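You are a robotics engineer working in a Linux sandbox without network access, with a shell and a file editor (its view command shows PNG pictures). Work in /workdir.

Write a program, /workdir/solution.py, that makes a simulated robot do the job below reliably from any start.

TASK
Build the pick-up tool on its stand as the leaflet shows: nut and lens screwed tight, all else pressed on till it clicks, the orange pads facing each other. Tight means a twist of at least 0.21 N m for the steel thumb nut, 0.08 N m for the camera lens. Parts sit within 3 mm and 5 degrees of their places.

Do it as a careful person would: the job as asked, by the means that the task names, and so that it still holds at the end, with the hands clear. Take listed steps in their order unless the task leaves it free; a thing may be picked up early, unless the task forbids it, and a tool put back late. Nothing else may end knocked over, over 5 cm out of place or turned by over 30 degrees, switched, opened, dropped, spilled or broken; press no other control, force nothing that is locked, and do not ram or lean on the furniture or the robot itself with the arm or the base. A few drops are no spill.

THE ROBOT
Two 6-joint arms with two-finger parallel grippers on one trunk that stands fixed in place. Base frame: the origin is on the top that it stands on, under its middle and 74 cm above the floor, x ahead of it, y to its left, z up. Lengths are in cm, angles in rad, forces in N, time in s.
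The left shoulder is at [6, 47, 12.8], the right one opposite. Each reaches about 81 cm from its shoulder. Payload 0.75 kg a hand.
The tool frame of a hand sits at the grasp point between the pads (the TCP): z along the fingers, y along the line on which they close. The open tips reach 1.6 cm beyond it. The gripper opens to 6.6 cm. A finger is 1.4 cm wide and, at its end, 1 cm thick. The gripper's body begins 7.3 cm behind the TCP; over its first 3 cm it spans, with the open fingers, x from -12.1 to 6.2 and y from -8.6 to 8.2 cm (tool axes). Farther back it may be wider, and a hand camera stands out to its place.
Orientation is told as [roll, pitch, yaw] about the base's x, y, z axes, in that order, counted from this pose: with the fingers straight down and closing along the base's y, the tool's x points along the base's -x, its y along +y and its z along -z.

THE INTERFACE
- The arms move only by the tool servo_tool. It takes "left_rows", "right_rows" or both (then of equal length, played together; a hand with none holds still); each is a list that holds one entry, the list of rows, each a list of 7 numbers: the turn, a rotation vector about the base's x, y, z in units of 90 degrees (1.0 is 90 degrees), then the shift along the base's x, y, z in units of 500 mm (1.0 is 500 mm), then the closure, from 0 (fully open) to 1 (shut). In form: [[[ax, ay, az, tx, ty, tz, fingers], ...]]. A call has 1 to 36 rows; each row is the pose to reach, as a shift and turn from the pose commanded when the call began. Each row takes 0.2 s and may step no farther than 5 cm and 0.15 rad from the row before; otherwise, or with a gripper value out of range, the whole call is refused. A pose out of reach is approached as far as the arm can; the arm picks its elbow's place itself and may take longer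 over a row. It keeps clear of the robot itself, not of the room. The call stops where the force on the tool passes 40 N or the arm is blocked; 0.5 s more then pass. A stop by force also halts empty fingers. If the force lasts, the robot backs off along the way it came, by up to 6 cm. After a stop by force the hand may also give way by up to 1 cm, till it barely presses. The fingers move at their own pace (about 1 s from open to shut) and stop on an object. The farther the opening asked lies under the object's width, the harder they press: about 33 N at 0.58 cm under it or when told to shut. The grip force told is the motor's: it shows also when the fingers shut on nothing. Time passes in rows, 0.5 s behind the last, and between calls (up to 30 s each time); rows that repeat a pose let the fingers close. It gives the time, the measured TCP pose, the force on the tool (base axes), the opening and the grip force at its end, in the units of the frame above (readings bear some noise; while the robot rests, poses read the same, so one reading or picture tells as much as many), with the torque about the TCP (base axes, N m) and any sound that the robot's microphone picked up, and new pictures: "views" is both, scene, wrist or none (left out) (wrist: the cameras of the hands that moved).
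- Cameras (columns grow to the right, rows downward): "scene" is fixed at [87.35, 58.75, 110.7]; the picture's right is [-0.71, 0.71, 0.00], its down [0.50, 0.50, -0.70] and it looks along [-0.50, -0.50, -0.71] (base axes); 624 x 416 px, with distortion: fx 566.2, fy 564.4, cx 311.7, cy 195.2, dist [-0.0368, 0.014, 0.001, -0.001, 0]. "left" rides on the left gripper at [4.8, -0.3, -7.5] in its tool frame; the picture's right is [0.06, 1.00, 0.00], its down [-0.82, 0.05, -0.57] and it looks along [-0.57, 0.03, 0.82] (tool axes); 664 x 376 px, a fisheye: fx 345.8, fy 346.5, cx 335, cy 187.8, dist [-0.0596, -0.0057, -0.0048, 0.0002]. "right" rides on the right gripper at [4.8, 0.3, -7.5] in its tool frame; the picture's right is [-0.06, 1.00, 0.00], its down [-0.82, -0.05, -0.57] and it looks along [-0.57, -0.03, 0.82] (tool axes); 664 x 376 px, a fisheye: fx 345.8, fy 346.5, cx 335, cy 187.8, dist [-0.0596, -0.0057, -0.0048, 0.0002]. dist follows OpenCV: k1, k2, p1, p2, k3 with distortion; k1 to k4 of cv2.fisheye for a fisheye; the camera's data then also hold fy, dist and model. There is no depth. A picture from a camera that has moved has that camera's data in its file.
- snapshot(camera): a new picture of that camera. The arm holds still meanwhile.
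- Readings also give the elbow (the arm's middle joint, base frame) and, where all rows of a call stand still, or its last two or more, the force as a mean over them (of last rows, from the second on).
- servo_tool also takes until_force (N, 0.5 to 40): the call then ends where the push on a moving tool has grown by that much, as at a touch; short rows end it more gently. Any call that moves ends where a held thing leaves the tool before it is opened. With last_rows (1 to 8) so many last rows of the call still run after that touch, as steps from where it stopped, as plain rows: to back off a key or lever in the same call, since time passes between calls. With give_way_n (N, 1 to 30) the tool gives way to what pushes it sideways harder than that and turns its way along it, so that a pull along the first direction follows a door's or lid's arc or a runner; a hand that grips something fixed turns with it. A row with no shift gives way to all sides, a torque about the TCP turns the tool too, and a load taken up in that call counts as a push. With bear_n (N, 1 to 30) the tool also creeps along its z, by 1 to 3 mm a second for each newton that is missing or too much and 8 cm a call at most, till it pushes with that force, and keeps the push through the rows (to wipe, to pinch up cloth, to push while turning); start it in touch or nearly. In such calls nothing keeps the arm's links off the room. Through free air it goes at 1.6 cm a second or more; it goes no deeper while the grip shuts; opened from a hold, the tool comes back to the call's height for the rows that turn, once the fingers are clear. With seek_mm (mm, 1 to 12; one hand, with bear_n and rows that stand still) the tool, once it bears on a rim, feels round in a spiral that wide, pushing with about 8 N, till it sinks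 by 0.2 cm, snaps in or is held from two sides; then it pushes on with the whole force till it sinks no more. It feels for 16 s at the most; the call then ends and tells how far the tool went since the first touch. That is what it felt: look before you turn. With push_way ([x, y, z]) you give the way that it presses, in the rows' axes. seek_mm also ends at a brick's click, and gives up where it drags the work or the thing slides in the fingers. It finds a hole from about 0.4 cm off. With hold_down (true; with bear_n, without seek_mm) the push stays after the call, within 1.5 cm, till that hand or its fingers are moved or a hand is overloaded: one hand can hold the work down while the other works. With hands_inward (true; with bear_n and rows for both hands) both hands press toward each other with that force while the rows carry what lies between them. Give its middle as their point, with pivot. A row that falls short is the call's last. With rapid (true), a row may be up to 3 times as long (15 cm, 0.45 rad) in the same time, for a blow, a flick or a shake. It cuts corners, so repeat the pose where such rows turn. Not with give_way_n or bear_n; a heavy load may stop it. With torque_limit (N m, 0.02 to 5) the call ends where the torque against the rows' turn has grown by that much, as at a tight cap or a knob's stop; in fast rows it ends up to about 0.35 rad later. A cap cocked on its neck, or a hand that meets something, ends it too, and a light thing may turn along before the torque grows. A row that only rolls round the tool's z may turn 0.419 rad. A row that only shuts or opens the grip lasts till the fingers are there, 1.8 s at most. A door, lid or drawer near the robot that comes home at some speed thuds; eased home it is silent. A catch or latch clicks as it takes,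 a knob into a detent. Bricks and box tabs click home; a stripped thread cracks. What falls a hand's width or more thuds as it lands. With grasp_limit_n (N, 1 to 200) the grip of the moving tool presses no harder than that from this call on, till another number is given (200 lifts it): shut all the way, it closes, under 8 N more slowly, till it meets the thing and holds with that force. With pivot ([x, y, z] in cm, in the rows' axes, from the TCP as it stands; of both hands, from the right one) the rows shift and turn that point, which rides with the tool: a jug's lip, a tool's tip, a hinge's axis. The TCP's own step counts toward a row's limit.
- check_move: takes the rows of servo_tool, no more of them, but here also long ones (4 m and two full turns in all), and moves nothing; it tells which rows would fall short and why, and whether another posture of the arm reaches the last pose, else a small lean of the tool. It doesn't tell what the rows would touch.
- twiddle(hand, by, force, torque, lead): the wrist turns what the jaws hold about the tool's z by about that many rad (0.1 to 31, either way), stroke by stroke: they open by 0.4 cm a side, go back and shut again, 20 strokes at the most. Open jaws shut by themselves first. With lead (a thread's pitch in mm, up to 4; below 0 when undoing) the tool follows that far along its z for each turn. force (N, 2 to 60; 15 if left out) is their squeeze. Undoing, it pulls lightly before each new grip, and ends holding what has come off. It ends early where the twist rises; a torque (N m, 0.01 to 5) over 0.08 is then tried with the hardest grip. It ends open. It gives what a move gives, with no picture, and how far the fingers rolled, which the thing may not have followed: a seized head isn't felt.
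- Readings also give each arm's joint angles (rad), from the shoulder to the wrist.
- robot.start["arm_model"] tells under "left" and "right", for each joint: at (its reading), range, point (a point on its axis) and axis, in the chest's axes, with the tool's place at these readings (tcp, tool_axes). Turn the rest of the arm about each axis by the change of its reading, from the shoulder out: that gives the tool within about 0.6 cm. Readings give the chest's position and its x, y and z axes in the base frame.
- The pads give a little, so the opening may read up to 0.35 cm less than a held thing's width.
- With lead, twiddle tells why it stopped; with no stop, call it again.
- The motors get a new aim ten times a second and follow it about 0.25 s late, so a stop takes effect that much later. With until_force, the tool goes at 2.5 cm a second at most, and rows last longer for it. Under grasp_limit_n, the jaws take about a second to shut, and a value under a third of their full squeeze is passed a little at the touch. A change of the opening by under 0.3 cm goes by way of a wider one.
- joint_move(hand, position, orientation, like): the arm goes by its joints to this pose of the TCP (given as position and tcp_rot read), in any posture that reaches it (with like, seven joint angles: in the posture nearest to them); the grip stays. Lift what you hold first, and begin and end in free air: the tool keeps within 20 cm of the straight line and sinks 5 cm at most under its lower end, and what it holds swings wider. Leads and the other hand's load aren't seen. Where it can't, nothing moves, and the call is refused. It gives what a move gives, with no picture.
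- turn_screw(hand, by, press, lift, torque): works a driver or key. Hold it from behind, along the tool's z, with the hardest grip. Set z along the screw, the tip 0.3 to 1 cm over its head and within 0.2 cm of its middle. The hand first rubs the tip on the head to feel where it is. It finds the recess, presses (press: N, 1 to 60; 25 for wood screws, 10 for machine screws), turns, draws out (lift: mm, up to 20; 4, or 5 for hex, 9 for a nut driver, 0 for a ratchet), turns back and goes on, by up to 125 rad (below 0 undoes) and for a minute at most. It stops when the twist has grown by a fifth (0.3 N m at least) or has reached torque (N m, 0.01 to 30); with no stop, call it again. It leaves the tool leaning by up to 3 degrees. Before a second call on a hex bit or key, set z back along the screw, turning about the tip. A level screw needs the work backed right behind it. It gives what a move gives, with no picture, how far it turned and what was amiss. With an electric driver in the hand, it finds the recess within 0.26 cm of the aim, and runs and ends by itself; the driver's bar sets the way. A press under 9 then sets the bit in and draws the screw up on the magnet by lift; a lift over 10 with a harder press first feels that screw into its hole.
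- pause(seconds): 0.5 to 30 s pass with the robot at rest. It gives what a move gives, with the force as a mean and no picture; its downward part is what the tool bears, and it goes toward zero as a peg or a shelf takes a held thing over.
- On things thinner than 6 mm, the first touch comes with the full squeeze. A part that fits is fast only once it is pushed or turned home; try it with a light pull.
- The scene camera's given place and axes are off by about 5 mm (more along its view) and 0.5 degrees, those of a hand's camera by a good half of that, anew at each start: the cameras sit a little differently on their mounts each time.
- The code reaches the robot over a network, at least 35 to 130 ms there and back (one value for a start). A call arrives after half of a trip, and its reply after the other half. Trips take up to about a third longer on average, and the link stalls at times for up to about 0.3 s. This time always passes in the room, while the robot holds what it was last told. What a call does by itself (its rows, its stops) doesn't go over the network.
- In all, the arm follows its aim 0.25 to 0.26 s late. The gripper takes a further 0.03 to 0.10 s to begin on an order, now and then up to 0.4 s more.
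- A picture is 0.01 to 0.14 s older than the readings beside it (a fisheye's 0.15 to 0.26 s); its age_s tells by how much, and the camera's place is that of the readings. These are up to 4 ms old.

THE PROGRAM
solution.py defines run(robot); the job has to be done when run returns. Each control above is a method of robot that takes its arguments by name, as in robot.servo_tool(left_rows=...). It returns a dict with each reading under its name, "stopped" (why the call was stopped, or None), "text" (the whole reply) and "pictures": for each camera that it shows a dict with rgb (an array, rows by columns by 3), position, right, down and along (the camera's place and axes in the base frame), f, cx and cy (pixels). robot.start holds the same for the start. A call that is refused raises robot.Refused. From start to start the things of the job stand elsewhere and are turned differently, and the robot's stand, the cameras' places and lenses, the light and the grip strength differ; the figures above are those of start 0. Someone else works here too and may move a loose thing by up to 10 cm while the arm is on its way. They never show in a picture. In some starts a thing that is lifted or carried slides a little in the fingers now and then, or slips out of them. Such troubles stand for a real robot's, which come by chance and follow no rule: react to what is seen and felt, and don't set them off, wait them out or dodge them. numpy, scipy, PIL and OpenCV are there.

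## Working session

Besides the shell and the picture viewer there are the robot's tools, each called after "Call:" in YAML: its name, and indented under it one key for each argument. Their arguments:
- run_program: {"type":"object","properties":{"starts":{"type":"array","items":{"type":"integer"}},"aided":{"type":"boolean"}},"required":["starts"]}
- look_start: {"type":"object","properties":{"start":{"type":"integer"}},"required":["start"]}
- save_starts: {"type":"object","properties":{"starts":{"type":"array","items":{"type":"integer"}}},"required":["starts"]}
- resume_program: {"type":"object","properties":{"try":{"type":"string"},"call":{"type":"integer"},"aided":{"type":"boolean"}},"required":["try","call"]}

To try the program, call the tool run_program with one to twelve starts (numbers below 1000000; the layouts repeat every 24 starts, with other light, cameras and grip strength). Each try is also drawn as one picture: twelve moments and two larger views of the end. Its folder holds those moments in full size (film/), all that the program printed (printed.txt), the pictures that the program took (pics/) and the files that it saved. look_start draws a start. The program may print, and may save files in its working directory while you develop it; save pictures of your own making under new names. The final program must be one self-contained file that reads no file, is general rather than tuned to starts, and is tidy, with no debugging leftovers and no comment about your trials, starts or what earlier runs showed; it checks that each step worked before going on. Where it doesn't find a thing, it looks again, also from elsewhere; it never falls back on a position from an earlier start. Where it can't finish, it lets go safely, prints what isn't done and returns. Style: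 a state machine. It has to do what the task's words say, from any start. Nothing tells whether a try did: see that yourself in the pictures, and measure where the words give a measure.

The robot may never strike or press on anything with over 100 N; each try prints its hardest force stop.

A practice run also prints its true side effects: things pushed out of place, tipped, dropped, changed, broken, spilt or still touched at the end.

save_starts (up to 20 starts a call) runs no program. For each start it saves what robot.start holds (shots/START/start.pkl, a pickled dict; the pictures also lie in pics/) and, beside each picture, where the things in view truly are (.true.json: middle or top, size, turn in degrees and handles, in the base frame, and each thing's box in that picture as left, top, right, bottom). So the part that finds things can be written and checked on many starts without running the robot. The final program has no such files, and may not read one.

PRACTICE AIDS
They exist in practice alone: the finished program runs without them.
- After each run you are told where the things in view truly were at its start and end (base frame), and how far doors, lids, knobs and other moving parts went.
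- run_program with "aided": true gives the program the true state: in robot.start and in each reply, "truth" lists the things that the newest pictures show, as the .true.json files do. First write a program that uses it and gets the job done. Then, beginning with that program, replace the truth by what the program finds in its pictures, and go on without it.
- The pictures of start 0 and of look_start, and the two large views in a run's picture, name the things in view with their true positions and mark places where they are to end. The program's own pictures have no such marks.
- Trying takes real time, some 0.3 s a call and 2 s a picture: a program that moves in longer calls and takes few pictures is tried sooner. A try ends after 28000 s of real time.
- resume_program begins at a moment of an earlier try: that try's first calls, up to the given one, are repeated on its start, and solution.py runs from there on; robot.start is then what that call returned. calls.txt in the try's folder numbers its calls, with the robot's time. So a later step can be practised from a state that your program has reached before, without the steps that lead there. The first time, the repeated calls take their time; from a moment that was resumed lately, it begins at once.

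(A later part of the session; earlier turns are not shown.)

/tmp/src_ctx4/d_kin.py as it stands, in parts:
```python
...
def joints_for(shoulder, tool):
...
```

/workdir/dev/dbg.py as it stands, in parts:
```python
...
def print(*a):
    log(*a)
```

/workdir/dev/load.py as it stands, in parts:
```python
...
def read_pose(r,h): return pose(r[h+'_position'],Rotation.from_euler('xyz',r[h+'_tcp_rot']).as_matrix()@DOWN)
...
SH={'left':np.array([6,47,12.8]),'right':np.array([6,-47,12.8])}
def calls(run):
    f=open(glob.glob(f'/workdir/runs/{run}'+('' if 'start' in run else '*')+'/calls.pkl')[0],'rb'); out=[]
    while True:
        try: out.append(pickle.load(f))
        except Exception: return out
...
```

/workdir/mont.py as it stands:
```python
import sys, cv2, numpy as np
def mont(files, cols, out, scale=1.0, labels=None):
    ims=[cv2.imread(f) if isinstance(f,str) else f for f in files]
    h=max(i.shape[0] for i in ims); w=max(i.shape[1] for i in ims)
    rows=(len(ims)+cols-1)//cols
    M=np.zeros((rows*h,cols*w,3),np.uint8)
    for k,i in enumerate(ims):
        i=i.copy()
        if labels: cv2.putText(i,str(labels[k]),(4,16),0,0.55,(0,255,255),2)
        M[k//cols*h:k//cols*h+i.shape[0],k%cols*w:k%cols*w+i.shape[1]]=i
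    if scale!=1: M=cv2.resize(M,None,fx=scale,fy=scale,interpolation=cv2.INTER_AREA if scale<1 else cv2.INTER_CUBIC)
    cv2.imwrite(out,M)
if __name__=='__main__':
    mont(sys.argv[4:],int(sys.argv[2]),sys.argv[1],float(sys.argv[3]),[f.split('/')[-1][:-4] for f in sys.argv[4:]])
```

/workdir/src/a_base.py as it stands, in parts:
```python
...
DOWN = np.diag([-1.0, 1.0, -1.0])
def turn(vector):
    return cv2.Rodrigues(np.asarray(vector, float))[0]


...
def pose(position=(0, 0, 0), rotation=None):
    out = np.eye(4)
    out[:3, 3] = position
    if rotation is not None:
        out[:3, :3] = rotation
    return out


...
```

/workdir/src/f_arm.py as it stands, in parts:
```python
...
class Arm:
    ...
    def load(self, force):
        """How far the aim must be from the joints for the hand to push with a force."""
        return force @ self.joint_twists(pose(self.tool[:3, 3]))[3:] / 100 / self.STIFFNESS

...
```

```bash
cd /workdir; grep -v " see " runs/040_start1/log.txt | cut -c1-260 | head -32; echo; grep -v " see " runs/040_start0/log.txt | cut -c1-260 | sed -n 4,62p
```

```text
[28 65s] SURVEY missing ['stand']
[28 65s]  sightings 0.92 stan1.21(13,-6,0.0,t0) stan1.01(12,-6,0.1,t2)
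[32 76s]  sightings 1.1 stan1.23(12,-6,0.0,t0)
[36 81s] == state31 real 155s plate [ 9. 25.] l c8.3 w3.80 37/0>-106/0 (5s)
[39 84s]  merit plate 1.33
[41 87s]  merit plate 1.06
[54 106s]  sink False (4.4,-3.7,14.5) (1.8,0.2,15.7) (-0.2,-1.6,15.8) (0.5,-1.1,15.9) (-0.0,-0.4,16.1) (-0.0,0.1,15.9) 5
[67 126s]  feel None (-0.0,0.1,15.9) (0.4,-1.8,16.3) (1.1,2.0,15.1) (0.4,0.3,16.0) (9.7,-0.1,17.2) (2.5,0.5,16.8) (-14.0,-7.8,17.6) (-1.2,-1.5,16.7) (-17.9,-0.4,16.9) (1.9,-1.3,16.7) (-2.2,1.0,16.5) (2.2,-3.3,16.2) (2.9,3.5,15.4) (4.0,3.8,15.2) 13
[70 130s]  press 5 d48.2  -0.1 -1.0 -1.5 xy [ 0.5 -0.8]
[71 130s] Trouble: the plate does not go in.
[84 143s]  sink False (-0.9,0.2,18.0) (-0.7,-0.6,17.7) (0.2,-0.4,17.7) (0.0,0.6,16.9) (-0.0,1.1,17.0) (0.5,-1.1,17.1) 6
[86 146s]  feel None (0.5,-1.1,17.1) (-1.2,3.2,14.6) (-1.5,4.5,14.4) 2
[92 153s]  press 5 d47.4  -0.2 -2.9 -6.0 -9.4 -9.3 -9.3 xy [0.3 0.6]
[93 153s] Trouble: the plate does not go in.
[104 165s]  sink False (-0.1,-2.9,11.6) (0.6,-0.2,10.8) (0.7,0.6,9.7) (0.4,1.7,9.7) (0.1,0.6,9.9) 4
[110 173s]  feel None (0.1,0.6,9.9) (-0.1,-2.9,10.6) (-0.2,-0.6,10.4) (-5.1,-0.9,10.4) (-0.4,-0.8,10.4) (-0.4,4.6,7.5) (-0.4,4.5,7.6) 6
[114 178s]  press 5 d40.6  -0.1 -2.3 -2.2 2.2 xy [-0.5  1.1]
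[115 178s] Trouble: the plate does not go in.
[125 189s]  sink False (-1.7,-2.2,13.4) (-1.2,-0.9,12.2) (-0.6,3.0,12.2) (1.0,-0.2,12.5) 3
[138 208s]  feel None (1.0,-0.2,12.5) (-4.3,0.8,12.5) (-0.3,-0.0,14.2) (1.2,2.3,14.3) (-0.1,-2.2,15.1) (0.7,-0.1,15.2) (-3.6,-0.2,15.2) (-1.3,-1.5,15.5) (5.3,4.9,15.0) (4.6,-2.5,14.9) (-3.4,5.2,13.9) (-4.0,0.4,14.2) (1.1,-3.5,14.4) (0.0,-4.4,14.2) 13
[141 212s]  press 5 d47.2  -0.1 -0.2 3.9 xy [1.  0.3]
[142 212s] Trouble: the plate does not go in.
[151 229s]  press 2 d6.0  -0.4 -0.4 xy [ 0.1 -0.1]
[157 235s]  sightings 0.92 plat1.37(9,24,-0.0,t0)
[161 237s]  sightings 1.1 plat1.37(9,24,-0.0,t1)
[163 237s] == state160 real 371s plate [ 9. 24.] l c11.4 w3.80 37/-0>-106/-0 (1s)
[166 240s]  merit plate 1.32
[168 243s]  merit plate 1.05
[181 262s]  sink False (4.4,-0.7,14.2) (1.4,-0.5,13.5) (1.2,0.2,13.6) (-0.1,2.4,13.4) (-0.1,-0.4,13.5) (-0.1,-0.0,13.3) 5
[191 277s]  feel None (-0.1,-0.0,13.3) (7.6,-0.2,13.3) (4.5,1.2,13.2) (-17.4,-5.4,12.7) (-0.3,0.4,12.6) (-0.1,-1.6,12.4) (6.1,1.2,12.3) (1.5,1.3,12.3) (0.1,-6.6,12.4) (1.0,1.7,12.1) (1.1,1.9,12.1) 10
[195 282s]  press 5 d45.1  -1.0 -1.0 -1.3 -1.4 xy [0.1 1.1]
[196 282s] Trouble: the plate does not go in.

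[34 92s] == state31 real 191s plate [ 31. -28.] r c6.2 w3.80 75/-0>75/-0 (2s)
[37 101s]  merit plate 1.3
[39 104s]  merit plate 1.05
[51 120s]  sink False (5.7,1.5,14.7) (3.7,1.2,14.4) (1.5,-0.0,13.7) (0.1,-1.7,13.7) (0.4,-1.7,13.9) 4
[64 139s]  feel None (0.4,-1.7,13.9) (0.5,3.0,14.2) (-0.2,0.2,14.2) (5.8,1.7,14.8) (2.6,1.7,14.8) (1.5,-6.9,13.6) (2.3,1.8,14.1) (1.3,-2.0,13.9) (5.0,5.1,14.0) (1.4,1.6,14.2) (10.6,-8.1,14.0) (4.6,1.7,14.1) (-9.9,-3.6,13.8) (-10.2,-2.4,13.8) 13
[68 144s]  press 5 d46.8  0.0 -1.1 -1.3 -0.3 xy [-0.4 -1.2]
[69 144s] Trouble: the plate does not go in.
[80 156s]  sink False (1.0,0.2,13.6) (1.3,0.7,13.4) (0.9,-0.4,10.1) (-0.3,-0.8,10.0) (-0.1,-0.4,10.1) 4
[93 176s]  feel None (-0.1,-0.4,10.1) (0.8,1.1,10.3) (-0.8,-2.8,10.5) (0.8,-2.4,10.5) (-5.7,4.5,10.6) (-0.0,-0.9,10.5) (0.4,1.0,10.8) (-3.4,-3.3,10.4) (1.6,-1.8,10.2) (-3.5,1.4,10.4) (1.0,-4.5,10.7) (2.0,-0.3,10.8) (-11.9,-2.4,10.2) (-14.0,-3.7,10.3) 13
[96 180s]  press 5 d43.3  0.0 -0.3 -0.2 xy [ 0.3 -0.8]
[97 180s] Trouble: the plate does not go in.
[116 200s]  sink True (3.2,3.0,21.4) (0.4,0.5,3.5) (-0.3,-1.1,0.7) (-0.2,-0.9,-1.8) 12
[120 209s]  press 5 d8.1  -0.1 -0.2 -0.2 xy [0. 0.]
[121 209s]  inserted False [ 1.  -0.6  5.1 -0.1 -0.   0.4] grip 32.5
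[124 212s]  merit plate 1.02
[124 212s] CHECK plate CHOOSE [ 0.6 -0.6  0.8  0.2 -0.4  0.4] true [22.3, 1.0] z4.3 yaw90.0 tilt0
[126 212s] == state123 real 345s nut [ 15. -27.] r c3.0 w2.75 161/0>-0/0 (1s)
[129 218s]  merit nut 1.28
[131 221s]  merit nut 1.06
[152 247s]  sink True (1.3,3.7,15.0) (0.2,1.0,4.1) (-0.0,0.2,2.0) (0.1,0.0,0.4) 13
[156 252s]  press 5 d6.4  -2.8 -2.7 -2.8 -2.7 xy [ 0.6 -0.3]
[157 252s]  inserted False [-0.4  0.2  6.6 -0.5 -0.2  0.1] grip 33.0
[160 256s]  merit nut 0.89
[162 258s]  range [-2.8  2.8] at 1.23
[178 282s]  stroke 5.58/5.60 False sq18 tw0.08 at [-0.5 -1.6 -1.5]
[188 300s]  stroke 5.59/5.60 False sq18 tw0.08 at [-0.5  0.1 -0.7]
[195 314s]  stroke 5.59/5.60 False sq18 tw0.08 at [-0.1  0.5 -0. ]
[204 332s]  stroke 5.58/5.60 False sq18 tw0.08 at [-0.9 -0.5 -1.8]
[211 348s]  stroke 5.57/5.60 False sq18 tw0.08 at [-0.  -0.9 -0.6]
[221 366s]  stroke 5.58/5.60 False sq18 tw0.08 at [ 0.2  0.  -2.6]
[228 381s]   !  stopped in row 15 (right hand): the torque grew by the amount asked
[229 382s]  stroke 4.76/5.60 True sq18 tw0.08 at [-0.4 -1.9 -2.1]
[241 399s]   !  stopped in row 7 (right hand): the torque grew by the amount asked
[242 400s]  stroke 0.19/1.00 True sq200 tw0.26 at [-1.5 -0.6 -2.8]
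[247 411s]   !  stopped in row 15 (right hand): the torque grew by the amount asked
[248 412s]  stroke 0.57/1.00 True sq200 tw0.26 at [-3.6  0.8 -1.1]
[251 416s]  merit nut 0.6
[253 418s]  merit nut 0.7
[253 418s] CHECK nut CHOOSE [ 0.1 -0.   0.2  0.1  0.3  0. ] true [22.3, 1.0] z6.7 yaw-176.0 tilt0
[257 429s] == state252 real 571s blue coupling [37.  2.] l c6.7 w1.39 -178/-0>-180/-0 (9s)
[260 436s]  merit blue coupling 1.29
[262 438s]  merit blue coupling 1.27
[263 442s] Trouble: the hand did not get down to the blue coupling.
[268 448s]  sightings 0.92 blue1.31(35,3,-0.3,t1) blue1.01(35,-3,2.5,t180)
[272 452s]  sightings 1.1 blue1.36(35,3,-0.2,t0)
[274 452s] == state271 real 599s blue coupling [35.  3.] l c4.5 w1.39 150/-0>-180/-0 (3s)
[277 458s]  merit blue coupling 1.27
[279 460s]  merit blue coupling 1.27
[292 477s]  sink False (0.1,-1.0,14.9) (0.2,-1.1,13.8) (0.1,-0.4,13.6) (-0.2,0.6,11.7) (-0.1,0.4,11.7) (-0.3,1.3,11.2) 5
[305 496s]  feel None (-0.3,1.3,11.2) (0.1,-2.8,12.3) (1.6,-1.2,12.0) (-4.9,-0.9,11.7) (0.9,-0.0,11.5) (-0.7,1.5,11.3) (0.5,-2.9,11.0) (0.7,-0.2,11.1) (-7.3,-3.5,10.9) (1.8,-2.0,10.8) (-1.7,2.0,10.5) (1.4,-4.0,10.4) (2.4,0.8,10.1) (2.5,1.4,10.1) 13
[316 509s]  press 23 d19.1  -0.7 -1.9 -2.8 -5.7 -5.8 -5.9 -5.9 -6.0 -6.1 -6.5 -6.2 xy [0.5 0.7]
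[317 509s] Trouble: the blue coupling does not go in.
[330 524s]  sink False (0.8,0.0,14.4) (-0.2,-0.3,10.7) (-0.3,0.4,7.4) (-0.5,0.6,4.2) (-0.3,0.3,4.2) (-0.2,0.2,3.8) 6
[332 526s]  feel None (-0.2,0.2,3.8) (0.0,-0.1,2.5) (0.0,-0.1,2.4) 2
[337 532s]   ! snap 
[338 533s]  press 23 d11.4 SNAP -1.4 -1.5 -2.3 -3.1 -7.1 -7.1 xy [-0.1  0.2]
[338 533s]  inserted True [-0.   0.1  1.2  1.5 -0.5 -0.1] grip 33.1
[341 536s]  merit blue coupling 1.27
[341 536s] CHECK blue coupling CHOOSE [ 0.1 -0.1  0.6  0.6  0.2 -0.1] true [26.1, 1.9] z5.1 yaw117.0 tilt1
```

```bash
cd /workdir && cat dev/t30.py; python3 dev/t30.py 040_start1 44 56 | cut -c1-230
```

```text
exec(open('/workdir/dev/load.py').read())
def show(run,lo,hi):
    for n,name,kw,r in calls(run)[lo:hi+1]:
        h='left' if 'left_rows' in kw else 'right' if 'right_rows' in kw else None
        if not h or name!='servo_tool': print(n,name); continue
        rows=np.array(kw[h+'_rows'][0]); print(n,h[0],f"t{r['t']:.1f}",len(rows),(rows[-1,3:6]*500).round(1),(rows[-1,:3]*90).round(1),round(rows[-1,6],2),{k:v for k,v in kw.items() if 'rows' not in k and k!='views'},r[h+'_position'],np.degrees(r[h+'_tcp_rot']).round(1),'F',r[h+'_wrist_force'],r[h+'_gripper_width'],r[h+'_grasp_force'],r.get('heard') or '',(r['stopped'] or '')[:50])
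if __name__=='__main__': show(sys.argv[1],int(sys.argv[2]),int(sys.argv[3]))
44 l t92.6 5 [ 1.5 -4.6 36.4] [-1.3 -0.4  0.3] 1.0 {} [9.21, 25.44, 5.31] [ 1.5 -1.8 34.2] F [1.3, 0.9, -12.7] 3.67 25.1  
45 check_move
46 l t99.4 29 [  35.8 -307.7   75.3] [   4.6    0.8 -142.4] 1.0 {} [12.76, -5.52, 11.91] [   0.9    3.7 -107.8] F [-1.9, 22.4, -8.9] 3.67 25.2  
47 snapshot
48 l t101.2 4 [8.4 1.8 6.8] [-3.8  0.6  0.4] 1.0 {} [13.65, -5.75, 11.42] [   1.1    1.1 -107.3] F [2.8, -25.9, -3.2] 3.67 24.8  
49 snapshot
50 l t102.5 2 [-2.4  1.9 -2.1] [ 0.8  0.7 -0.4] 1.0 {} [13.42, -5.4, 11.54] [   0.1    1.8 -107.9] F [-0.6, 3.5, -8.0] 3.67 25.3  
51 l t103.6 2 [-1.  -0.3 -2. ] [0.1 0.3 0. ] 1.0 {} [13.24, -5.56, 11.54] [  -0.2    1.2 -107.9] F [0.7, -2.1, -5.4] 3.67 25.0  
52 l t104.5 2 [ 0.1  0.8 -2. ] [ 0.4 -0.   0. ] 1.0 {} [13.31, -5.52, 11.56] [  -0.1    1.4 -107.9] F [-0.7, -0.3, -6.0] 3.67 25.0  
53 l t105.5 2 [-0.3  0.5 -2. ] [0.4 0.1 0. ] 1.0 {} [13.26, -5.46, 11.58] [  -0.3    1.5 -107.9] F [-0.6, -2.0, -4.2] 3.67 24.9  
54 l t106.4 2 [ 0.   0.1 -2. ] [0.3 0.  0. ] 1.0 {} [13.26, -5.41, 11.56] [  -0.3    1.6 -107.9] F [-1.4, 0.8, -4.4] 3.67 25.3  
55 l t108.0 5 [ 1.2 -3.2  0.7] [-0.9 -0.2  0. ] 1.0 {} [13.3, -5.58, 11.59] [  -0.1    1.2 -107.9] F [-3.5, 16.5, -7.3] 3.67 25.0  
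56 l t109.5 5 [-0.3  5.  -1.1] [1.5 0.1 0. ] 1.0 {} [13.37, -5.25, 11.48] [  -0.3    2.1 -107.9] F [-0.5, -3.4, -2.8] 3.67 24.8  
```

```bash
cd /workdir && cat > dev/jt.py <<'EOF'
exec(open('/workdir/dev/load.py').read())
def track_joints(run):
    C=calls(run); st=C[0][3]; cmd={h:pose(st[h+'_position'],DOWN) for h in SH}; out=[]
    for n,name,kw,r in C[1:]:
        if name=='joint_move':
            h=kw['hand']; cmd[h]=pose(kw['position'],Rotation.from_euler('xyz',kw['orientation']).as_matrix()@DOWN)
        if name!='servo_tool': continue
        for h in SH:
            if h+'_rows' in kw:
                rows=np.array(kw[h+'_rows'][0]); c=cmd[h]
                path=[joints_for(SH[h],pose(c[:3,3]+x[3:6]*50,turn(x[:3]*np.pi/2)@c[:3,:3])) for x in rows]
                x=rows[-1]; cmd[h]=pose(c[:3,3]+x[3:6]*50,turn(x[:3]*np.pi/2)@c[:3,:3])
                if r['stopped'] or 'out of reach' in r['text']: cmd[h]=read_pose(r,h)
                out.append(dict(n=n,h=h,t=r['t'],aim=joints_for(SH[h],cmd[h]),q=joints_for(SH[h],read_pose(r,h)),path=path,r=r,kw=kw,rows=len(rows)))
    return out
if __name__=='__main__':
    T=track_joints(sys.argv[1]); lo,hi=map(int,sys.argv[2:4]); prev={}
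    for e in T:
        p=prev.get(e['h']); prev[e['h']]=e
        if lo<=e['n']<=hi and p:
            f=lambda v:' '.join(f'{x*1e3:6.1f}' for x in v)
            print(e['n'],e['h'][0],e['rows'],'daim',f(e['aim']-p['aim']),'| dq',f(e['q']-p['q']),'| lag',f(e['aim']-e['q']),'Fz',e['r'][e['h']+'_wrist_force'][2])
EOF
python3 dev/jt.py 040_start1 44 54; echo; python3 dev/jt.py 040_start1 72 84; echo;  python3 dev/jt.py 040_start0 100 116; echo; python3 dev/jt.py 040_start0 283 292
```

```text
44 l 5 daim    0.0 -102.7  -57.7    3.1  136.4   -4.7 | dq   -1.2  -78.2  -39.1    0.2  129.4   -1.7 | lag   -7.6   -5.5  -10.3    4.7  -22.9  -14.9 Fz -12.7
46 l 29 daim  -13.6  950.5 -1625.6   17.0  689.5 2488.7 | dq  -20.5  947.1 -1596.0   21.3  663.4 2472.1 | lag   -0.7   -2.2  -40.0    0.4    3.2    1.6 Fz -8.9
48 l 4 daim   22.8  -70.5  103.1  -18.4  -98.4   11.8 | dq   21.6  -25.4   60.6  -14.8  -78.1    9.4 | lag    0.4  -47.3    2.6   -3.2  -17.1    4.0 Fz -3.2
50 l 2 daim    0.0    3.6    0.0  -10.9   11.4    6.4 | dq    0.7   -0.8   -2.6  -10.9   21.6   12.1 | lag   -0.3  -42.9    5.1   -3.1  -27.3   -1.6 Fz -8.0
51 l 2 daim   -0.0    3.8    0.0   -5.0   -0.5   -0.1 | dq   -0.4   -0.1    0.1   -8.8   -6.8   -0.4 | lag    0.2  -39.0    5.1    0.8  -21.0   -1.3 Fz -5.4
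52 l 2 daim    0.0    3.7   -0.0    1.2    3.8   -0.1 | dq    0.6    0.7   -1.9    2.2    3.5    0.6 | lag   -0.4  -36.0    7.0   -0.2  -20.7   -2.0 Fz -6.0
53 l 2 daim    0.0    3.7    0.0   -1.0    2.8   -0.1 | dq   -0.1   -0.2   -0.2   -1.8    3.5   -0.1 | lag   -0.3  -32.1    7.2    0.6  -21.5   -2.0 Fz -4.2
54 l 2 daim   -0.0    3.7    0.0    0.3    0.7   -0.1 | dq   -0.2   -0.6    1.8    0.9    0.6   -0.2 | lag   -0.1  -27.7    5.4    0.1  -21.4   -1.9 Fz -4.4

72 l 1 daim    0.0    0.0    0.0    0.0    0.0    0.0 | dq   -0.2   -2.1    4.0    0.9   -4.6   -0.2 | lag   -2.3  -30.2    7.2   -0.9  -17.6   -5.7 Fz -2.3
73 l 11 daim   11.6   36.6 -196.0   -4.7  161.1    6.7 | dq    7.2   35.8 -206.1   -4.3  174.7    0.5 | lag    2.1  -29.5   17.3   -1.3  -31.3    0.5 Fz -11.4
75 l 5 daim  -28.4  -54.9  135.4   14.3 -111.2  -20.4 | dq  -19.5  -30.6  129.7   10.5 -115.1   -9.7 | lag   -6.8  -53.8   23.1    2.5  -27.3  -10.2 Fz -2.3
77 l 7 daim    5.7  -35.3  116.3   -7.6 -110.0   -2.5 | dq   -0.3  -36.4  117.0   -2.2 -103.9   -4.1 | lag   -0.8  -52.6   22.3   -2.9  -33.4   -8.7 Fz -3.5
79 l 2 daim    0.0    3.8   -0.0    2.5   -1.3   -0.5 | dq    0.4    0.1    1.2   -0.4   -4.4   -0.7 | lag   -1.2  -48.9   21.2   -0.0  -30.4   -8.4 Fz -2.9
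80 l 2 daim    0.0    3.7    0.0    2.2    0.6    0.2 | dq    0.3   -1.3    1.9   -0.8   -2.4    0.3 | lag   -1.5  -44.0   19.3    3.0  -27.3   -8.5 Fz -3.6
81 l 2 daim    0.0    3.7    0.0    2.3    1.1    0.2 | dq   -0.1   -0.3    0.7    4.5   -0.2   -1.3 | lag   -1.3  -39.9   18.6    0.8  -26.1   -7.0 Fz -1.4
82 l 2 daim    0.0    3.7    0.0   -0.4    0.8    0.9 | dq   -1.0    0.1    2.5    2.1    2.0   -2.0 | lag   -0.4  -36.3   16.2   -1.7  -27.3   -4.1 Fz -5.0
83 l 2 daim    0.0    3.8    0.0   -0.2   -2.2    1.4 | dq    0.5    0.6   -1.4   -1.0    3.4    0.6 | lag   -0.8  -33.2   17.6   -0.9  -32.9   -3.3 Fz -5.0
84 l 2 daim    0.0    3.8    0.0   -0.3   -3.5    1.4 | dq    0.6   -0.1   -0.1   -0.2   -9.6    1.3 | lag   -1.4  -29.2   17.7   -1.1  -26.7   -3.2 Fz -1.9

101 r 5 daim    5.0   35.8   -7.2  -51.0  -50.4    9.9 | dq   -0.6    0.3   -1.4  -45.7  -52.2   14.4 | lag    1.0  -10.5  -12.9   -6.1  -18.3   10.3 Fz -7.0
103 r 9 daim    6.5  -12.1   99.5   -5.1 -104.3  -15.4 | dq   -0.4    0.1   74.2  -10.5  -96.4   -3.7 | lag    7.9  -22.7   12.5   -0.6  -26.2   -1.4 Fz -1.5
105 r 2 daim    0.0    3.7    0.0    5.8   10.3   -2.1 | dq    0.8    0.1   10.1    4.3   -3.1   -7.6 | lag    7.0  -19.1    2.4    0.8  -12.8    4.1 Fz -2.4
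106 r 2 daim   -0.0    3.9    0.0    1.9    4.7    3.0 | dq    2.9    0.1    3.0   -2.4    0.8    2.2 | lag    4.1  -15.3   -0.6    5.0   -8.9    5.0 Fz -1.3
107 r 2 daim    0.0    3.9   -0.0   -0.8    2.0    4.0 | dq   -0.0    1.3   -1.4    3.2    9.5    0.3 | lag    4.1  -12.6    0.8    1.1  -16.4    8.7 Fz -2.8
108 r 2 daim   -0.0    4.0    0.0   -2.7   -3.1    3.7 | dq   -0.5    3.6   -1.6   -0.2    0.1   -0.5 | lag    4.7  -12.2    2.5   -1.5  -19.5   12.9 Fz -0.9
109 r 2 daim    0.0    4.0    0.0   -1.8   -2.3    3.6 | dq   -0.1    5.5    1.8   -1.4   -1.2    8.1 | lag    4.8  -13.8    0.6   -1.9  -20.6    8.4 Fz -4.9
110 r 2 daim    0.0    4.0    0.0   -0.8   -3.6   -1.3 | dq    0.2    2.5   -1.2    0.1   -2.2    0.3 | lag    4.6  -12.3    1.9   -2.8  -22.0    6.8 Fz -2.8
111 r 2 daim    0.0    3.9   -0.0   -1.1   -1.6   -1.3 | dq    0.4    1.6    3.9   -0.7   -9.6    0.8 | lag    4.1  -10.0   -2.0   -3.3  -14.0    4.7 Fz -2.2
112 r 2 daim    0.0    3.9   -0.0   -1.3    1.2   -1.4 | dq   -0.6    6.6   -2.7   -1.5    2.0   -0.4 | lag    4.7  -12.7    0.7   -3.1  -14.9    3.7 Fz -3.5
113 r 2 daim   -0.0    3.9    0.0    0.5    1.1   -1.7 | dq    0.4    3.6    2.1   -0.6    0.2   -2.5 | lag    4.3  -12.3   -1.4   -2.0  -14.0    4.5 Fz -1.9
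114 r 2 daim    0.0    3.9   -0.0    0.3   -1.2    0.2 | dq    0.1    0.8    1.6   -0.8   -5.5    0.4 | lag    4.2   -9.2   -3.1   -1.0   -9.7    4.3 Fz 0.7
115 r 2 daim    0.0    3.9    0.0    0.6    0.8    0.0 | dq    0.3    4.9    0.9    0.1    5.2    0.1 | lag    3.9  -10.2   -3.9   -0.4  -14.1    4.2 Fz -3.1
116 r 2 daim   -0.0    3.9    0.0    0.1   -3.9    0.2 | dq    0.0    4.9   -0.2   -0.3   -1.7    0.2 | lag    3.8  -11.1   -3.7   -0.0  -16.3    4.3 Fz -4.2

284 l 10 daim -163.2 -172.7  102.0    9.5   47.1 -693.3 | dq -158.3 -174.3   83.0   11.9   47.4 -691.4 | lag    1.4  -19.0    5.4   -5.2  -23.5  -10.5 Fz 0.8
286 l 8 daim   19.3   -3.8   82.0  -25.0  -89.7   23.9 | dq   11.4   -3.4   77.5  -25.8  -83.6   13.4 | lag    9.2  -19.5    9.9   -4.4  -29.6    0.0 Fz 0.2
288 l 2 daim    0.0    4.0   -0.0    1.0    1.7    1.9 | dq   -0.3   -0.4    4.4    0.9   -6.6    0.9 | lag    9.5  -15.1    5.4   -4.4  -21.4    1.1 Fz 1.6
289 l 2 daim    0.0    4.0    0.0    0.9    2.2    1.2 | dq    0.5    1.3   -1.4   -0.1    4.7    0.4 | lag    9.1  -12.3    6.9   -3.3  -23.9    1.9 Fz 0.6
290 l 2 daim   -0.0    4.0    0.0    0.3    0.3    1.4 | dq    0.0   -0.8    7.7    0.7   -5.1    0.5 | lag    9.1   -7.5   -0.9   -3.7  -18.5    2.7 Fz -2.0
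291 l 2 daim    0.0    4.1   -0.0   -0.2   -2.8    1.3 | dq    0.3   -0.5    0.9   -0.9   -2.2    0.6 | lag    8.7   -3.0   -1.7   -3.0  -19.1    3.4 Fz 0.8
292 l 2 daim    0.0    4.1   -0.0   -0.1   -2.1    1.2 | dq    0.7   -0.2    2.1   -0.6    1.7    0.9 | lag    8.0    1.3   -3.8   -2.5  -22.9    3.7 Fz -0.4
```

```bash
cd /workdir && grep -v " see " runs/040_start0/log.txt | sed -n 63,250p | grep -v "merit\|sightings\|torque grew" | cut -c1-215 | sed 's/feel None \((\S*) (\S*) (\S*)\).* \((\S*) [0-9]*\)$/feel \1..\2/'
```

```text
[343 536s] == state340 real 716s red coupling [-3. 17.] l c3.3 w1.39 -5/-0>-165/-0 (3s)
[363 570s]  sink False (1.1,1.1,11.4) (-0.4,-0.1,11.4) (-0.5,-0.2,9.7) (-0.2,-0.3,8.4) (-1.1,0.8,8.3) (-0.9,0.3,7.9) 7
[369 579s]  feel (-0.9,0.3,7.9) (3.6,0.7,6.9) (1.1,1.8,7.0)..(-6.9,1.9,6.2) 6
[383 595s]  press 23 d15.2  -1.9 -2.2 -2.3 -2.4 -2.5 -2.6 -3.1 -5.7 -6.9 -10.6 -13.3 -13.4 -13.4 -13.2 xy [-7.6 -1.9]
[384 595s] Trouble: the red coupling does not go in.
[394 607s]  sink False (0.0,-1.0,15.7) (-0.0,0.9,11.6) (0.2,0.5,11.7) (0.2,0.9,12.3) 3
[407 626s]  feel None (0.2,0.9,12.3) (0.5,-2.2,12.4) (2.3,0.4,12.4) (-0.9,1.1,12.3) (4.6,-0.8,12.6) (2.4,2.1,12.6) (-5.9,-6.7,13.0) (1.8,0.6,12.7) (-1.1,0.7,13.0) (7.5,-0.2,13.3) (4.2,3.2,12.7) (-13.4,-11.2,13.2) (1
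[425 648s]  press 23 d21.9  0.0 -2.1 -4.1 -6.2 -7.2 -7.2 -9.1 -11.3 -13.5 -15.3 -17.2 -17.3 -17.3 -17.3 -17.4 -17.4 -17.4 -15.5 xy [3.6 2.2]
[426 648s] Trouble: the red coupling does not go in.
[436 659s]  sink False (1.3,0.1,13.2) (1.3,-0.2,12.1) (-0.3,0.2,12.3) (-0.1,0.5,14.6) 3
[444 671s]  feel (-0.1,0.5,14.6) (1.2,-4.2,14.9) (0.4,0.8,14.6)..(1.3,0.2,13.0) 8
[456 684s]  press 23 d22.0  -0.8 -2.2 -7.1 -7.3 -10.0 -10.0 -10.1 -10.2 -10.4 -10.3 -10.4 -9.2 xy [0.2 1.7]
[457 684s] Trouble: the red coupling does not go in.
[470 699s]  sink False (1.0,-0.5,12.8) (-0.6,0.5,9.0) (-0.4,-0.1,8.6) (-0.6,0.4,6.5) (-0.8,1.2,6.6) (-0.8,0.4,6.1) 6
[472 701s]  feel None (-0.8,0.4,6.1) (3.2,-2.4,4.7) (3.8,-3.6,4.3) 2
[486 718s]  press 23 d13.3  -0.6 -3.4 -6.1 -7.2 -8.6 -9.3 -11.2 -11.2 -11.3 -11.4 -11.4 -11.5 -11.5 -11.2 xy [4.7 2.8]
[487 718s] Trouble: the red coupling does not go in.
[496 736s]  press 2 d6.0  0.0 0.3 xy [-0.2 -0.8]
[508 746s] == state505 real 1009s red coupling [-3. 17.] l c4.8 w1.39 15/12>-165/12 (2s)
[524 771s]  sink False (-1.0,-0.4,10.6) (-1.0,-0.1,9.2) (-0.1,0.1,9.2) (0.0,-0.1,8.6) 3
[526 774s]  feel None (0.0,-0.1,8.6) (-1.4,4.4,6.9) (-1.8,5.7,7.0) 2
[536 785s]  press 23 d16.0  0.1 -1.6 -1.6 -1.7 -1.8 -2.0 -2.1 -2.1 -2.2 -1.7 xy [-0.1  1.2]
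[537 785s] Trouble: the red coupling does not go in.
[547 796s]  sink False (1.2,-1.4,13.3) (0.8,-0.1,10.9) (0.3,0.9,10.6) (0.3,0.9,10.6) 3
[560 816s]  feel None (0.3,0.9,10.6) (-0.0,-3.0,10.8) (2.1,-0.3,11.3) (-0.8,-0.7,11.0) (7.3,0.4,11.4) (3.3,3.8,10.9) (-11.9,-9.8,10.9) (0.8,1.1,10.7) (-4.0,-1.3,10.3) (-0.3,-0.4,10.5) (-0.7,6.0,10.1) (0.2,-2.0,10.4)
[572 830s]  press 23 d20.8  -0.0 -0.1 -3.3 -5.9 -6.9 -7.0 -7.1 -7.2 -7.2 -7.3 -7.7 -6.9 xy [0.2 2.9]
[573 830s] Trouble: the red coupling does not go in.
[583 841s]  sink False (1.4,-1.6,13.5) (1.4,0.3,11.0) (-0.2,-0.5,11.0) (-0.9,-0.3,11.0) 3
[596 861s]  feel None (-0.9,-0.3,11.0) (3.8,0.8,11.3) (0.4,1.8,11.0) (-0.6,-3.4,11.3) (-1.6,-0.4,10.9) (-2.2,-3.3,11.4) (2.0,1.2,11.1) (-4.8,-0.3,10.6) (-1.0,-2.9,11.2) (0.1,6.6,11.0) (-2.2,-1.1,10.9) (2.9,1.5,11.3)
[611 878s]  press 23 d19.5  -0.1 -1.7 -2.7 -5.3 -6.6 -10.9 -12.7 -13.6 -15.8 -15.8 -15.9 -15.9 -15.9 -16.0 -15.8 xy [-4.   2.2]
[612 878s] Trouble: the red coupling does not go in.
[621 897s]  press 2 d6.0  -0.0 -0.0 xy [-0.1 -0.3]
[633 906s] == state630 real 1239s red coupling [-3. 18.] l c4.9 w1.39 -45/12>-165/12 (2s)
[651 934s]  sink False (0.2,0.9,9.9) (0.2,0.7,10.0) (0.3,-0.1,9.9) (-0.4,-0.3,10.0) (-0.1,-0.6,10.0) (-0.1,-0.9,9.6) 5
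[661 949s]  feel (-0.1,-0.9,9.6) (0.5,3.2,9.2) (-0.8,1.4,8.7)..(-23.5,-2.8,5.2) 10
[672 961s]  press 23 d14.2  -1.3 -2.0 -2.6 -3.7 -4.3 -4.3 -4.4 -4.4 -4.5 -4.5 -4.3 xy [-1.2  1.5]
[673 961s] Trouble: the red coupling does not go in.
[684 974s]  sink False (-0.3,-2.3,11.8) (-0.3,-0.9,11.7) (-0.7,0.3,9.4) (-0.7,0.4,9.4) (0.5,2.1,9.4) 4
[690 982s]  feel (0.5,2.1,9.4) (-0.5,-3.5,8.8) (0.8,-1.0,9.2)..(2.4,4.3,7.8) 6
[702 997s]   ! snap 
[703 998s]  press 23 d16.8 SNAP 0.1 -2.5 -2.8 -2.9 -2.9 -3.0 -3.2 -3.5 -4.7 -6.1 -10.5 -13.5 -13.4 xy [-0.3 -3.7]
[703 998s]  inserted True [-1.6  1.6  0.4  0.1 -0.4  0.6] grip 33.6
[708 1003s] Trouble: the red coupling does not sit in its place.
[768 1090s]  reset_aim
[786 1109s] == state781 real 1521s red coupling [27. -1.] l c3.0 w1.39 -120/-0>-180/1 (7s)
[794 1122s]   ! pop 
[804 1133s]  sink False (-0.4,-2.7,11.0) (0.1,-1.6,10.6) (-0.2,0.1,10.6) (-0.9,1.5,10.8) (-1.0,1.4,10.9) (-0.0,-0.4,11.0) 5
[806 1136s]  feel None (-0.0,-0.4,11.0) (1.6,2.1,8.8) (1.5,2.4,8.7) 2
[815 1146s]   ! snap 
[816 1147s]  press 23 d17.7 SNAP -0.5 -3.7 -4.2 -4.2 -4.3 -9.0 -10.4 -10.4 -14.1 -14.0 xy [-1.3 -2.3]
[816 1147s]  inserted True [ 0.1  0.2  0.7 -0.2 -1.3 -0.3] grip 33.0
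[819 1150s] CHECK red coupling CHOOSE [ 0.   0.1  0.6 -0.2 -0.4 -0.3] true [26.1, -1.5] z5.1 yaw80.0 tilt2
[821 1150s] == state818 real 1582s vacuum block [22. 16.] l c3.5 w1.80 -149/0>-90/-0 (1s)
[837 1175s]  sink False (2.4,-4.0,16.5) (0.5,-1.3,14.1) (-0.4,0.2,13.5) (-0.5,0.0,13.3) 3
[841 1181s]  feel (-0.5,0.0,13.3) (3.1,-0.1,12.8) (-0.1,0.7,12.6)..(-0.5,-1.2,10.8) 4
[854 1196s]  press 23 d16.8  -1.4 -5.4 -6.8 -7.9 -7.9 -8.0 -8.1 -8.1 -8.1 -8.2 -8.3 -8.3 -8.2 xy [-1.2  0.8]
[855 1196s] Trouble: the vacuum block does not go in.
[869 1211s]  sink True (2.4,-0.4,14.0) (-0.0,0.9,2.2) (-0.2,0.1,1.3) (0.1,-0.5,-1.3) 7
[871 1213s]   ! snap 
[872 1214s]  press 23 d4.7 SNAP -0.3 -1.5 -2.2 xy [-0.2  0.4]
[872 1214s]  inserted True [-0.1  0.1 -0.5  0.3 -0.7  0. ] grip 33.3
[875 1218s] CHECK vacuum block CHOOSE [-0.1  0.   0.2  0.4  0.  -0.4] true [19.0, 7.2] z5.1 yaw-90.0 tilt0
[877 1218s] == state874 real 1674s gripper body [ 6. 21.] l c3.4 w2.62 -129/-0>-90/-0 (1s)
[893 1241s]  sink False (-0.2,-1.8,11.5) (-0.7,-0.2,10.6) (-0.2,-0.5,10.5) (0.9,0.8,10.1) 3
[900 1252s]  feel (0.9,0.8,10.1) (-6.6,-3.0,9.8) (-5.5,-1.3,9.8)..(-6.0,0.9,8.7) 7
[911 1264s]  press 23 d14.7  -0.1 -1.3 -2.1 -5.2 -5.8 -5.8 -5.8 -5.9 -5.9 -5.9 -5.9 xy [-1.   1.9]
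[912 1264s] Trouble: the gripper body does not go in.
[926 1280s]  sink True (0.5,-2.1,11.7) (-0.1,0.5,2.5) (-0.1,0.3,0.9) (-0.4,-0.2,-0.1) 7
[929 1283s]   ! snap 
[930 1284s]  press 23 d5.9 SNAP -1.1 -2.0 -2.9 -2.9 xy [-0.1  0.2]
[930 1284s]  inserted True [ 0.   0.4  0.1  0.2 -0.4  0.2] grip 32.9
[933 1288s] CHECK gripper body CHOOSE [-0.2 -0.1 -0.1  0.5 -0.2  0.1] true [24.1, 7.3] z5.1 yaw91.0 tilt0
[937 1293s] == state932 real 1762s camera [ 9. -6.] r c6.0 w4.02 -27/12>-180/12 (4s)
[959 1327s]  sink False (0.2,2.4,15.5) (-0.7,-0.7,5.3) (0.3,-0.7,2.3) (0.3,-0.5,1.5) (0.2,-0.5,1.5) (0.2,-0.5,1.4) 8
[962 1331s]   ! snap 
[962 1331s]  feel (0.2,-0.5,1.4) (0.2,-0.6,1.3) (0.0,-1.1,-2.1)..(-0.1,-0.8,-3.3) 3
[962 1331s]  inserted True [ 0.1  0.8 -0.3 -0.  -0.4  0.3] grip 32.9
[965 1335s] CHECK camera CHOOSE [ 0.1  0.5 -0.7  0.1 -0.3 -0.1] true [22.4, -5.6] z5.1 yaw-180.0 tilt0
[967 1335s] == state964 real 1814s lens [ 22. -17.] r c3.8 w3.87 -86/-0>15/0 (1s)
[984 1368s]  sink False (2.4,3.1,13.7) (1.9,1.7,12.4) (0.6,-0.7,12.3) (0.1,-0.2,12.1) 3
[997 1387s]  feel None (0.1,-0.2,12.1) (-3.7,2.5,12.1) (-4.1,-1.2,12.0) (5.8,3.0,12.1) (0.3,0.0,11.5) (3.7,-3.3,11.2) (-0.6,-0.7,11.5) (-0.1,-4.7,11.4) (1.6,-0.4,11.5) (-11.1,-0.1,11.3) (-3.4,0.0,11.1) (1.5,6.6,11.7
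[1001 1391s]  press 5 d15.3  -0.1 -0.7 -0.9 xy [-0.9 -1.2]
[1002 1391s] Trouble: the lens does not go in.
[1017 1408s]   ! pop 
[1017 1408s]  sink True (-0.6,0.5,7.5) (0.5,0.3,2.7) (0.9,0.9,1.8) (-0.2,-0.2,-1.0) 8
[1021 1413s]  press 5 d3.0  -0.0 -0.1 -0.1 xy [-0.1  0. ]
[1022 1413s]  inserted False [-0.   0.4  3.  -0.4  0.   0.1] grip 8.4
[1027 1420s]  range [-2.8  2.8] at 0.91
[1036 1437s]  stroke 5.58/5.60 False sq7 tw0.05 at [-0.1 -1.4  0.4]
[1045 1454s]  stroke 5.59/5.60 False sq7 tw0.05 at [ 0.7  0.8 -0.5]
[1053 1471s]  stroke 5.59/5.60 False sq7 tw0.05 at [-0.4  0.4  0.3]
[1062 1485s]  stroke 2.36/5.60 True sq7 tw0.05 at [0.3 0.6 0.5]
[1075 1500s]  stroke 0.09/1.00 True sq14 tw0.11 at [ 0.2  0.  -0.9]
[1083 1510s]  stroke 0.25/1.00 True sq14 tw0.11 at [ 0.7 -1.   0.3]
[1086 1514s] CHECK lens CHOOSE [-0.3 -0.1 -0.  -0.   0.2 -0. ] true [22.4, -5.6] z9.5 yaw114.0 tilt0
[1086 1514s] == state1085 real 2014s RESEAT (0s)
[1092 1526s]  reset_aim
[1098 1536s]   ! snap 
[1103 1542s]   ! pop 
[1107 1547s]   ! snap 
[1108 1548s]  press 23 d8.0 SNAP -1.0 -1.0 xy [0.  0.5]
[1116 1556s] == state1110 real 2067s cup [10. 30.] l c2.6 w1.82 -55/0>-15/-0 (5s)
[1142 1586s]  sink True (0.9,-3.8,16.6) (-0.3,1.0,1.5) (-0.3,0.4,1.1) (0.1,-1.1,0.0) 13
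[1146 1591s]   ! snap 
[1147 1592s]  press 5 d5.9 SNAP -0.3 -3.2 -4.3 -4.4 xy [0.  0.5]
[1147 1592s]  inserted True [ 0.4 -0.5 -1.5 -1.1 -0.9 -0.2] grip 9.2
[1150 1595s] CHECK cup CHOOSE [ 0.3 -0.6 -0.7 -0.1 -0.4 -0.2] true [19.0, 5.6] z10.5 yaw135.0 tilt0
[1152 1595s] == state1149 real 2120s cup [34. 13.] l c5.9 w1.82 -97/0>-135/-0 (3s)
[1175 1626s]  sink True (0.1,0.0,12.8) (0.1,-0.1,4.2) (0.8,0.1,2.5) (-0.3,0.4,0.4) 10
[1179 1630s]   ! snap, pop 
[1180 1631s]  press 5 d7.2 SNAP -0.2 -3.5 -4.9 -5.0 xy [-0.2  0.2]
[1180 1631s]  inserted True [-0.7 -0.3 -0.7 -0.   0.5 -0. ] grip 8.5
[1183 1634s] CHECK cup CHOOSE [ 0.1 -0.2 -0.6  0.5 -0.2 -0. ] true [19.0, 8.8] z10.5 yaw-55.0 tilt0
[1183 1634s] == state1182 real 2175s RESEAT (0s)
[1202 1665s]   ! snap 
[1203 1666s]  press 23 d8.0 SNAP -2.1 -2.1 -2.2 -3.5 -3.5 xy [-0.1 -0.2]
[1211 1676s] == state1205 real 2235s finger [37. -2.] l c7.4 w1.38 168/-0>-90/-1 (6s)
[1214 1684s] Trouble: the finger is not where it was.
[1228 1707s] == state1222 real 2272s finger [14. -0.] r c10.9 w1.38 26/-12>90/-12 (8s)
[1244 1733s]  sink False (-0.6,2.7,5.1) (0.1,0.9,3.4) (-1.4,-0.8,3.0) (-0.8,-0.4,3.2) 3
[1257 1753s]  feel None (-0.8,-0.4,3.2) (4.1,2.0,4.1) (-0.8,0.7,3.4) (1.4,-1.2,2.3) (0.5,0.2,2.8) (-1.3,-2.1,2.2) (0.0,1.6,3.1) (-1.1,-0.9,2.0) (3.6,-2.1,2.6) (1.1,0.4,2.9) (-3.6,-3.4,2.1) (1.0,0.5,3.5) (-12.9,2.0,3
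[1265 1761s]  press 5 d11.7  0.2 -1.8 -3.4 -7.2 -9.2 -9.6 -8.0 xy [ 0.2 -1.5]
[1266 1761s] Trouble: the finger does not go in.
[1278 1775s]  sink False (1.0,0.9,15.5) (0.8,0.9,15.0) (-0.7,-0.2,14.8) (-0.6,-0.2,14.8) (-1.0,-0.2,14.9) (-0.7,0.7,15.1) 5
[1282 1781s]  feel (-0.7,0.7,15.1) (4.2,-3.1,14.0) (2.0,0.6,15.4)..(-10.4,-3.0,13.6) 4
[1289 1789s]  press 5 d21.2  -0.2 -5.5 -8.1 -11.4 -11.9 -11.7 xy [-0.6 -1.8]
```

```bash
cd /workdir && grep -B3 "CHECK\|not sit" runs/040_start0/log.txt | grep -v "^--\|inserted\|press\|stroke\|torque" | cut -c1-200; grep -B2 "finger is not where" runs/040_start0/log.txt | cut -c1-200 | head -20; grep -h "merit" runs/040_start0/log.txt | awk '{printf "%s:%s ", substr($4,1,4), $NF}'
```

```text
[124 212s]  see vacu:67 diff:63 stan:61 cup:78 blue:62 rest:56 fing:78 plat:73 fing:75 
[124 212s]  merit plate 1.02
[124 212s] CHECK plate CHOOSE [ 0.6 -0.6  0.8  0.2 -0.4  0.4] true [22.3, 1.0] z4.3 yaw90.0 tilt0
[251 416s]  merit nut 0.6
[253 418s]  see vacu:80 diff:69 stan:0 rest:49 came:63 fing:70 nut:59 lens:55 plat:73 
[253 418s]  merit nut 0.7
[253 418s] CHECK nut CHOOSE [ 0.1 -0.   0.2  0.1  0.3  0. ] true [22.3, 1.0] z6.7 yaw-176.0 tilt0
[341 536s]  see vacu:67 stan:59 rest:60 fing:67 nut:60 lens:49 plat:71 blue:63 
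[341 536s]  merit blue coupling 1.27
[341 536s] CHECK blue coupling CHOOSE [ 0.1 -0.1  0.6  0.6  0.2 -0.1] true [26.1, 1.9] z5.1 yaw117.0 tilt1
[706 1000s]  merit red coupling 1.22
[708 1003s]  see vacu:81 stan:0 rest:56 came:67 plat:62 blue:63 red :84 
[708 1003s]  merit red coupling 1.26
[708 1003s] Trouble: the red coupling does not sit in its place.
[819 1150s]  see vacu:73 stan:48 rest:55 came:66 fing:65 lens:49 plat:68 blue:54 red :64 
[819 1150s]  merit red coupling 1.16
[819 1150s] CHECK red coupling CHOOSE [ 0.   0.1  0.6 -0.2 -0.4 -0.3] true [26.1, -1.5] z5.1 yaw80.0 tilt2
[875 1218s]  see vacu:65 diff:76 stan:37 cup:85 nut:69 plat:73 fing:2 
[875 1218s]  merit vacuum block 1.08
[875 1218s] CHECK vacuum block CHOOSE [-0.1  0.   0.2  0.4  0.  -0.4] true [19.0, 7.2] z5.1 yaw-90.0 tilt0
[933 1288s]  see vacu:54 diff:85 stan:0 grip:61 fing:0 nut:75 lens:59 plat:68 blue:80 red :82 
[933 1288s]  merit gripper body 1.12
[933 1288s] CHECK gripper body CHOOSE [-0.2 -0.1 -0.1  0.5 -0.2  0.1] true [24.1, 7.3] z5.1 yaw91.0 tilt0
[965 1335s]  see stan:0 grip:61 cup:71 came:68 fing:75 nut:80 lens:57 plat:79 blue:80 red :72 
[965 1335s]  merit camera 1.17
[965 1335s] CHECK camera CHOOSE [ 0.1  0.5 -0.7  0.1 -0.3 -0.1] true [22.4, -5.6] z5.1 yaw-180.0 tilt0
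[1086 1514s]  see vacu:73 diff:74 stan:50 came:76 fing:58 nut:89 lens:45 plat:78 
[1086 1514s]  merit lens 1.15
[1086 1514s] CHECK lens CHOOSE [-0.3 -0.1 -0.  -0.   0.2 -0. ] true [22.4, -5.6] z9.5 yaw114.0 tilt0
[1150 1595s]  see vacu:61 stan:43 grip:59 cup:54 rest:52 came:34 plat:60 fing:3 blue:85 
[1150 1595s]  merit cup 1.09
[1150 1595s] CHECK cup CHOOSE [ 0.3 -0.6 -0.7 -0.1 -0.4 -0.2] true [19.0, 5.6] z10.5 yaw135.0 tilt0
[1183 1634s]  see vacu:48 diff:69 stan:0 grip:58 cup:65 fing:76 nut:40 plat:55 fing:12 blue:80 red :86 
[1183 1634s]  merit cup 1.28
[1183 1634s] CHECK cup CHOOSE [ 0.1 -0.2 -0.6  0.5 -0.2 -0. ] true [19.0, 8.8] z10.5 yaw-55.0 tilt0
[1214 1684s]  see diff:0 stan:50 grip:56 came:61 fing:49 nut:55 plat:60 fing:3 blue:74 red :75 
[1214 1684s]  merit finger 0.16
[1214 1684s] Trouble: the finger is not where it was.
--
[1333 1855s]  see diff:0 stan:64 nut:78 plat:60 blue:80 red :85 fing:38 fing:49 
[1333 1855s]  merit finger 0.69
[1333 1855s] Trouble: the finger is not where it was.
--
[1351 1878s]  see fing:63 
[1351 1878s]  merit finger 0.31
[1351 1878s] Trouble: the finger is not where it was.
--
[1365 1895s]  see fing:66 
[1365 1895s]  merit finger 0.33
[1365 1895s] Trouble: the finger is not where it was.
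plat:1.3 plat:1.05 plat:1.02 nut:1.28 nut:1.06 nut:0.89 nut:0.6 nut:0.7 blue:1.29 blue:1.27 blue:1.27 blue:1.27 blue:1.27 red:1.35 red:1.31 red:1.33 red:1.23 red:1.36 red:1.32 red:1.22 red:1.26 red:1.12 red:1.05 red:1.16 vacu:1.3 vacu:1.26 vacu:1.08 grip:1.26 grip:1.24 grip:1.12 came:1.25 came:1.21 came:1.17 lens:1.19 lens:1.19 lens:1.17 lens:1.15 came:1.2 came:1.22 cup:1.32 cup:1.26 cup:1.09 cup:1.35 cup:1.32 cup:1.28 vacu:1.05 vacu:0.9 fing:0.16 fing:1.26 fing:1.24 fing:0.69 fing:0.31 fing:0.33 fing:1.13 fing:1.07 fing:1.3 fing:1.29 
```

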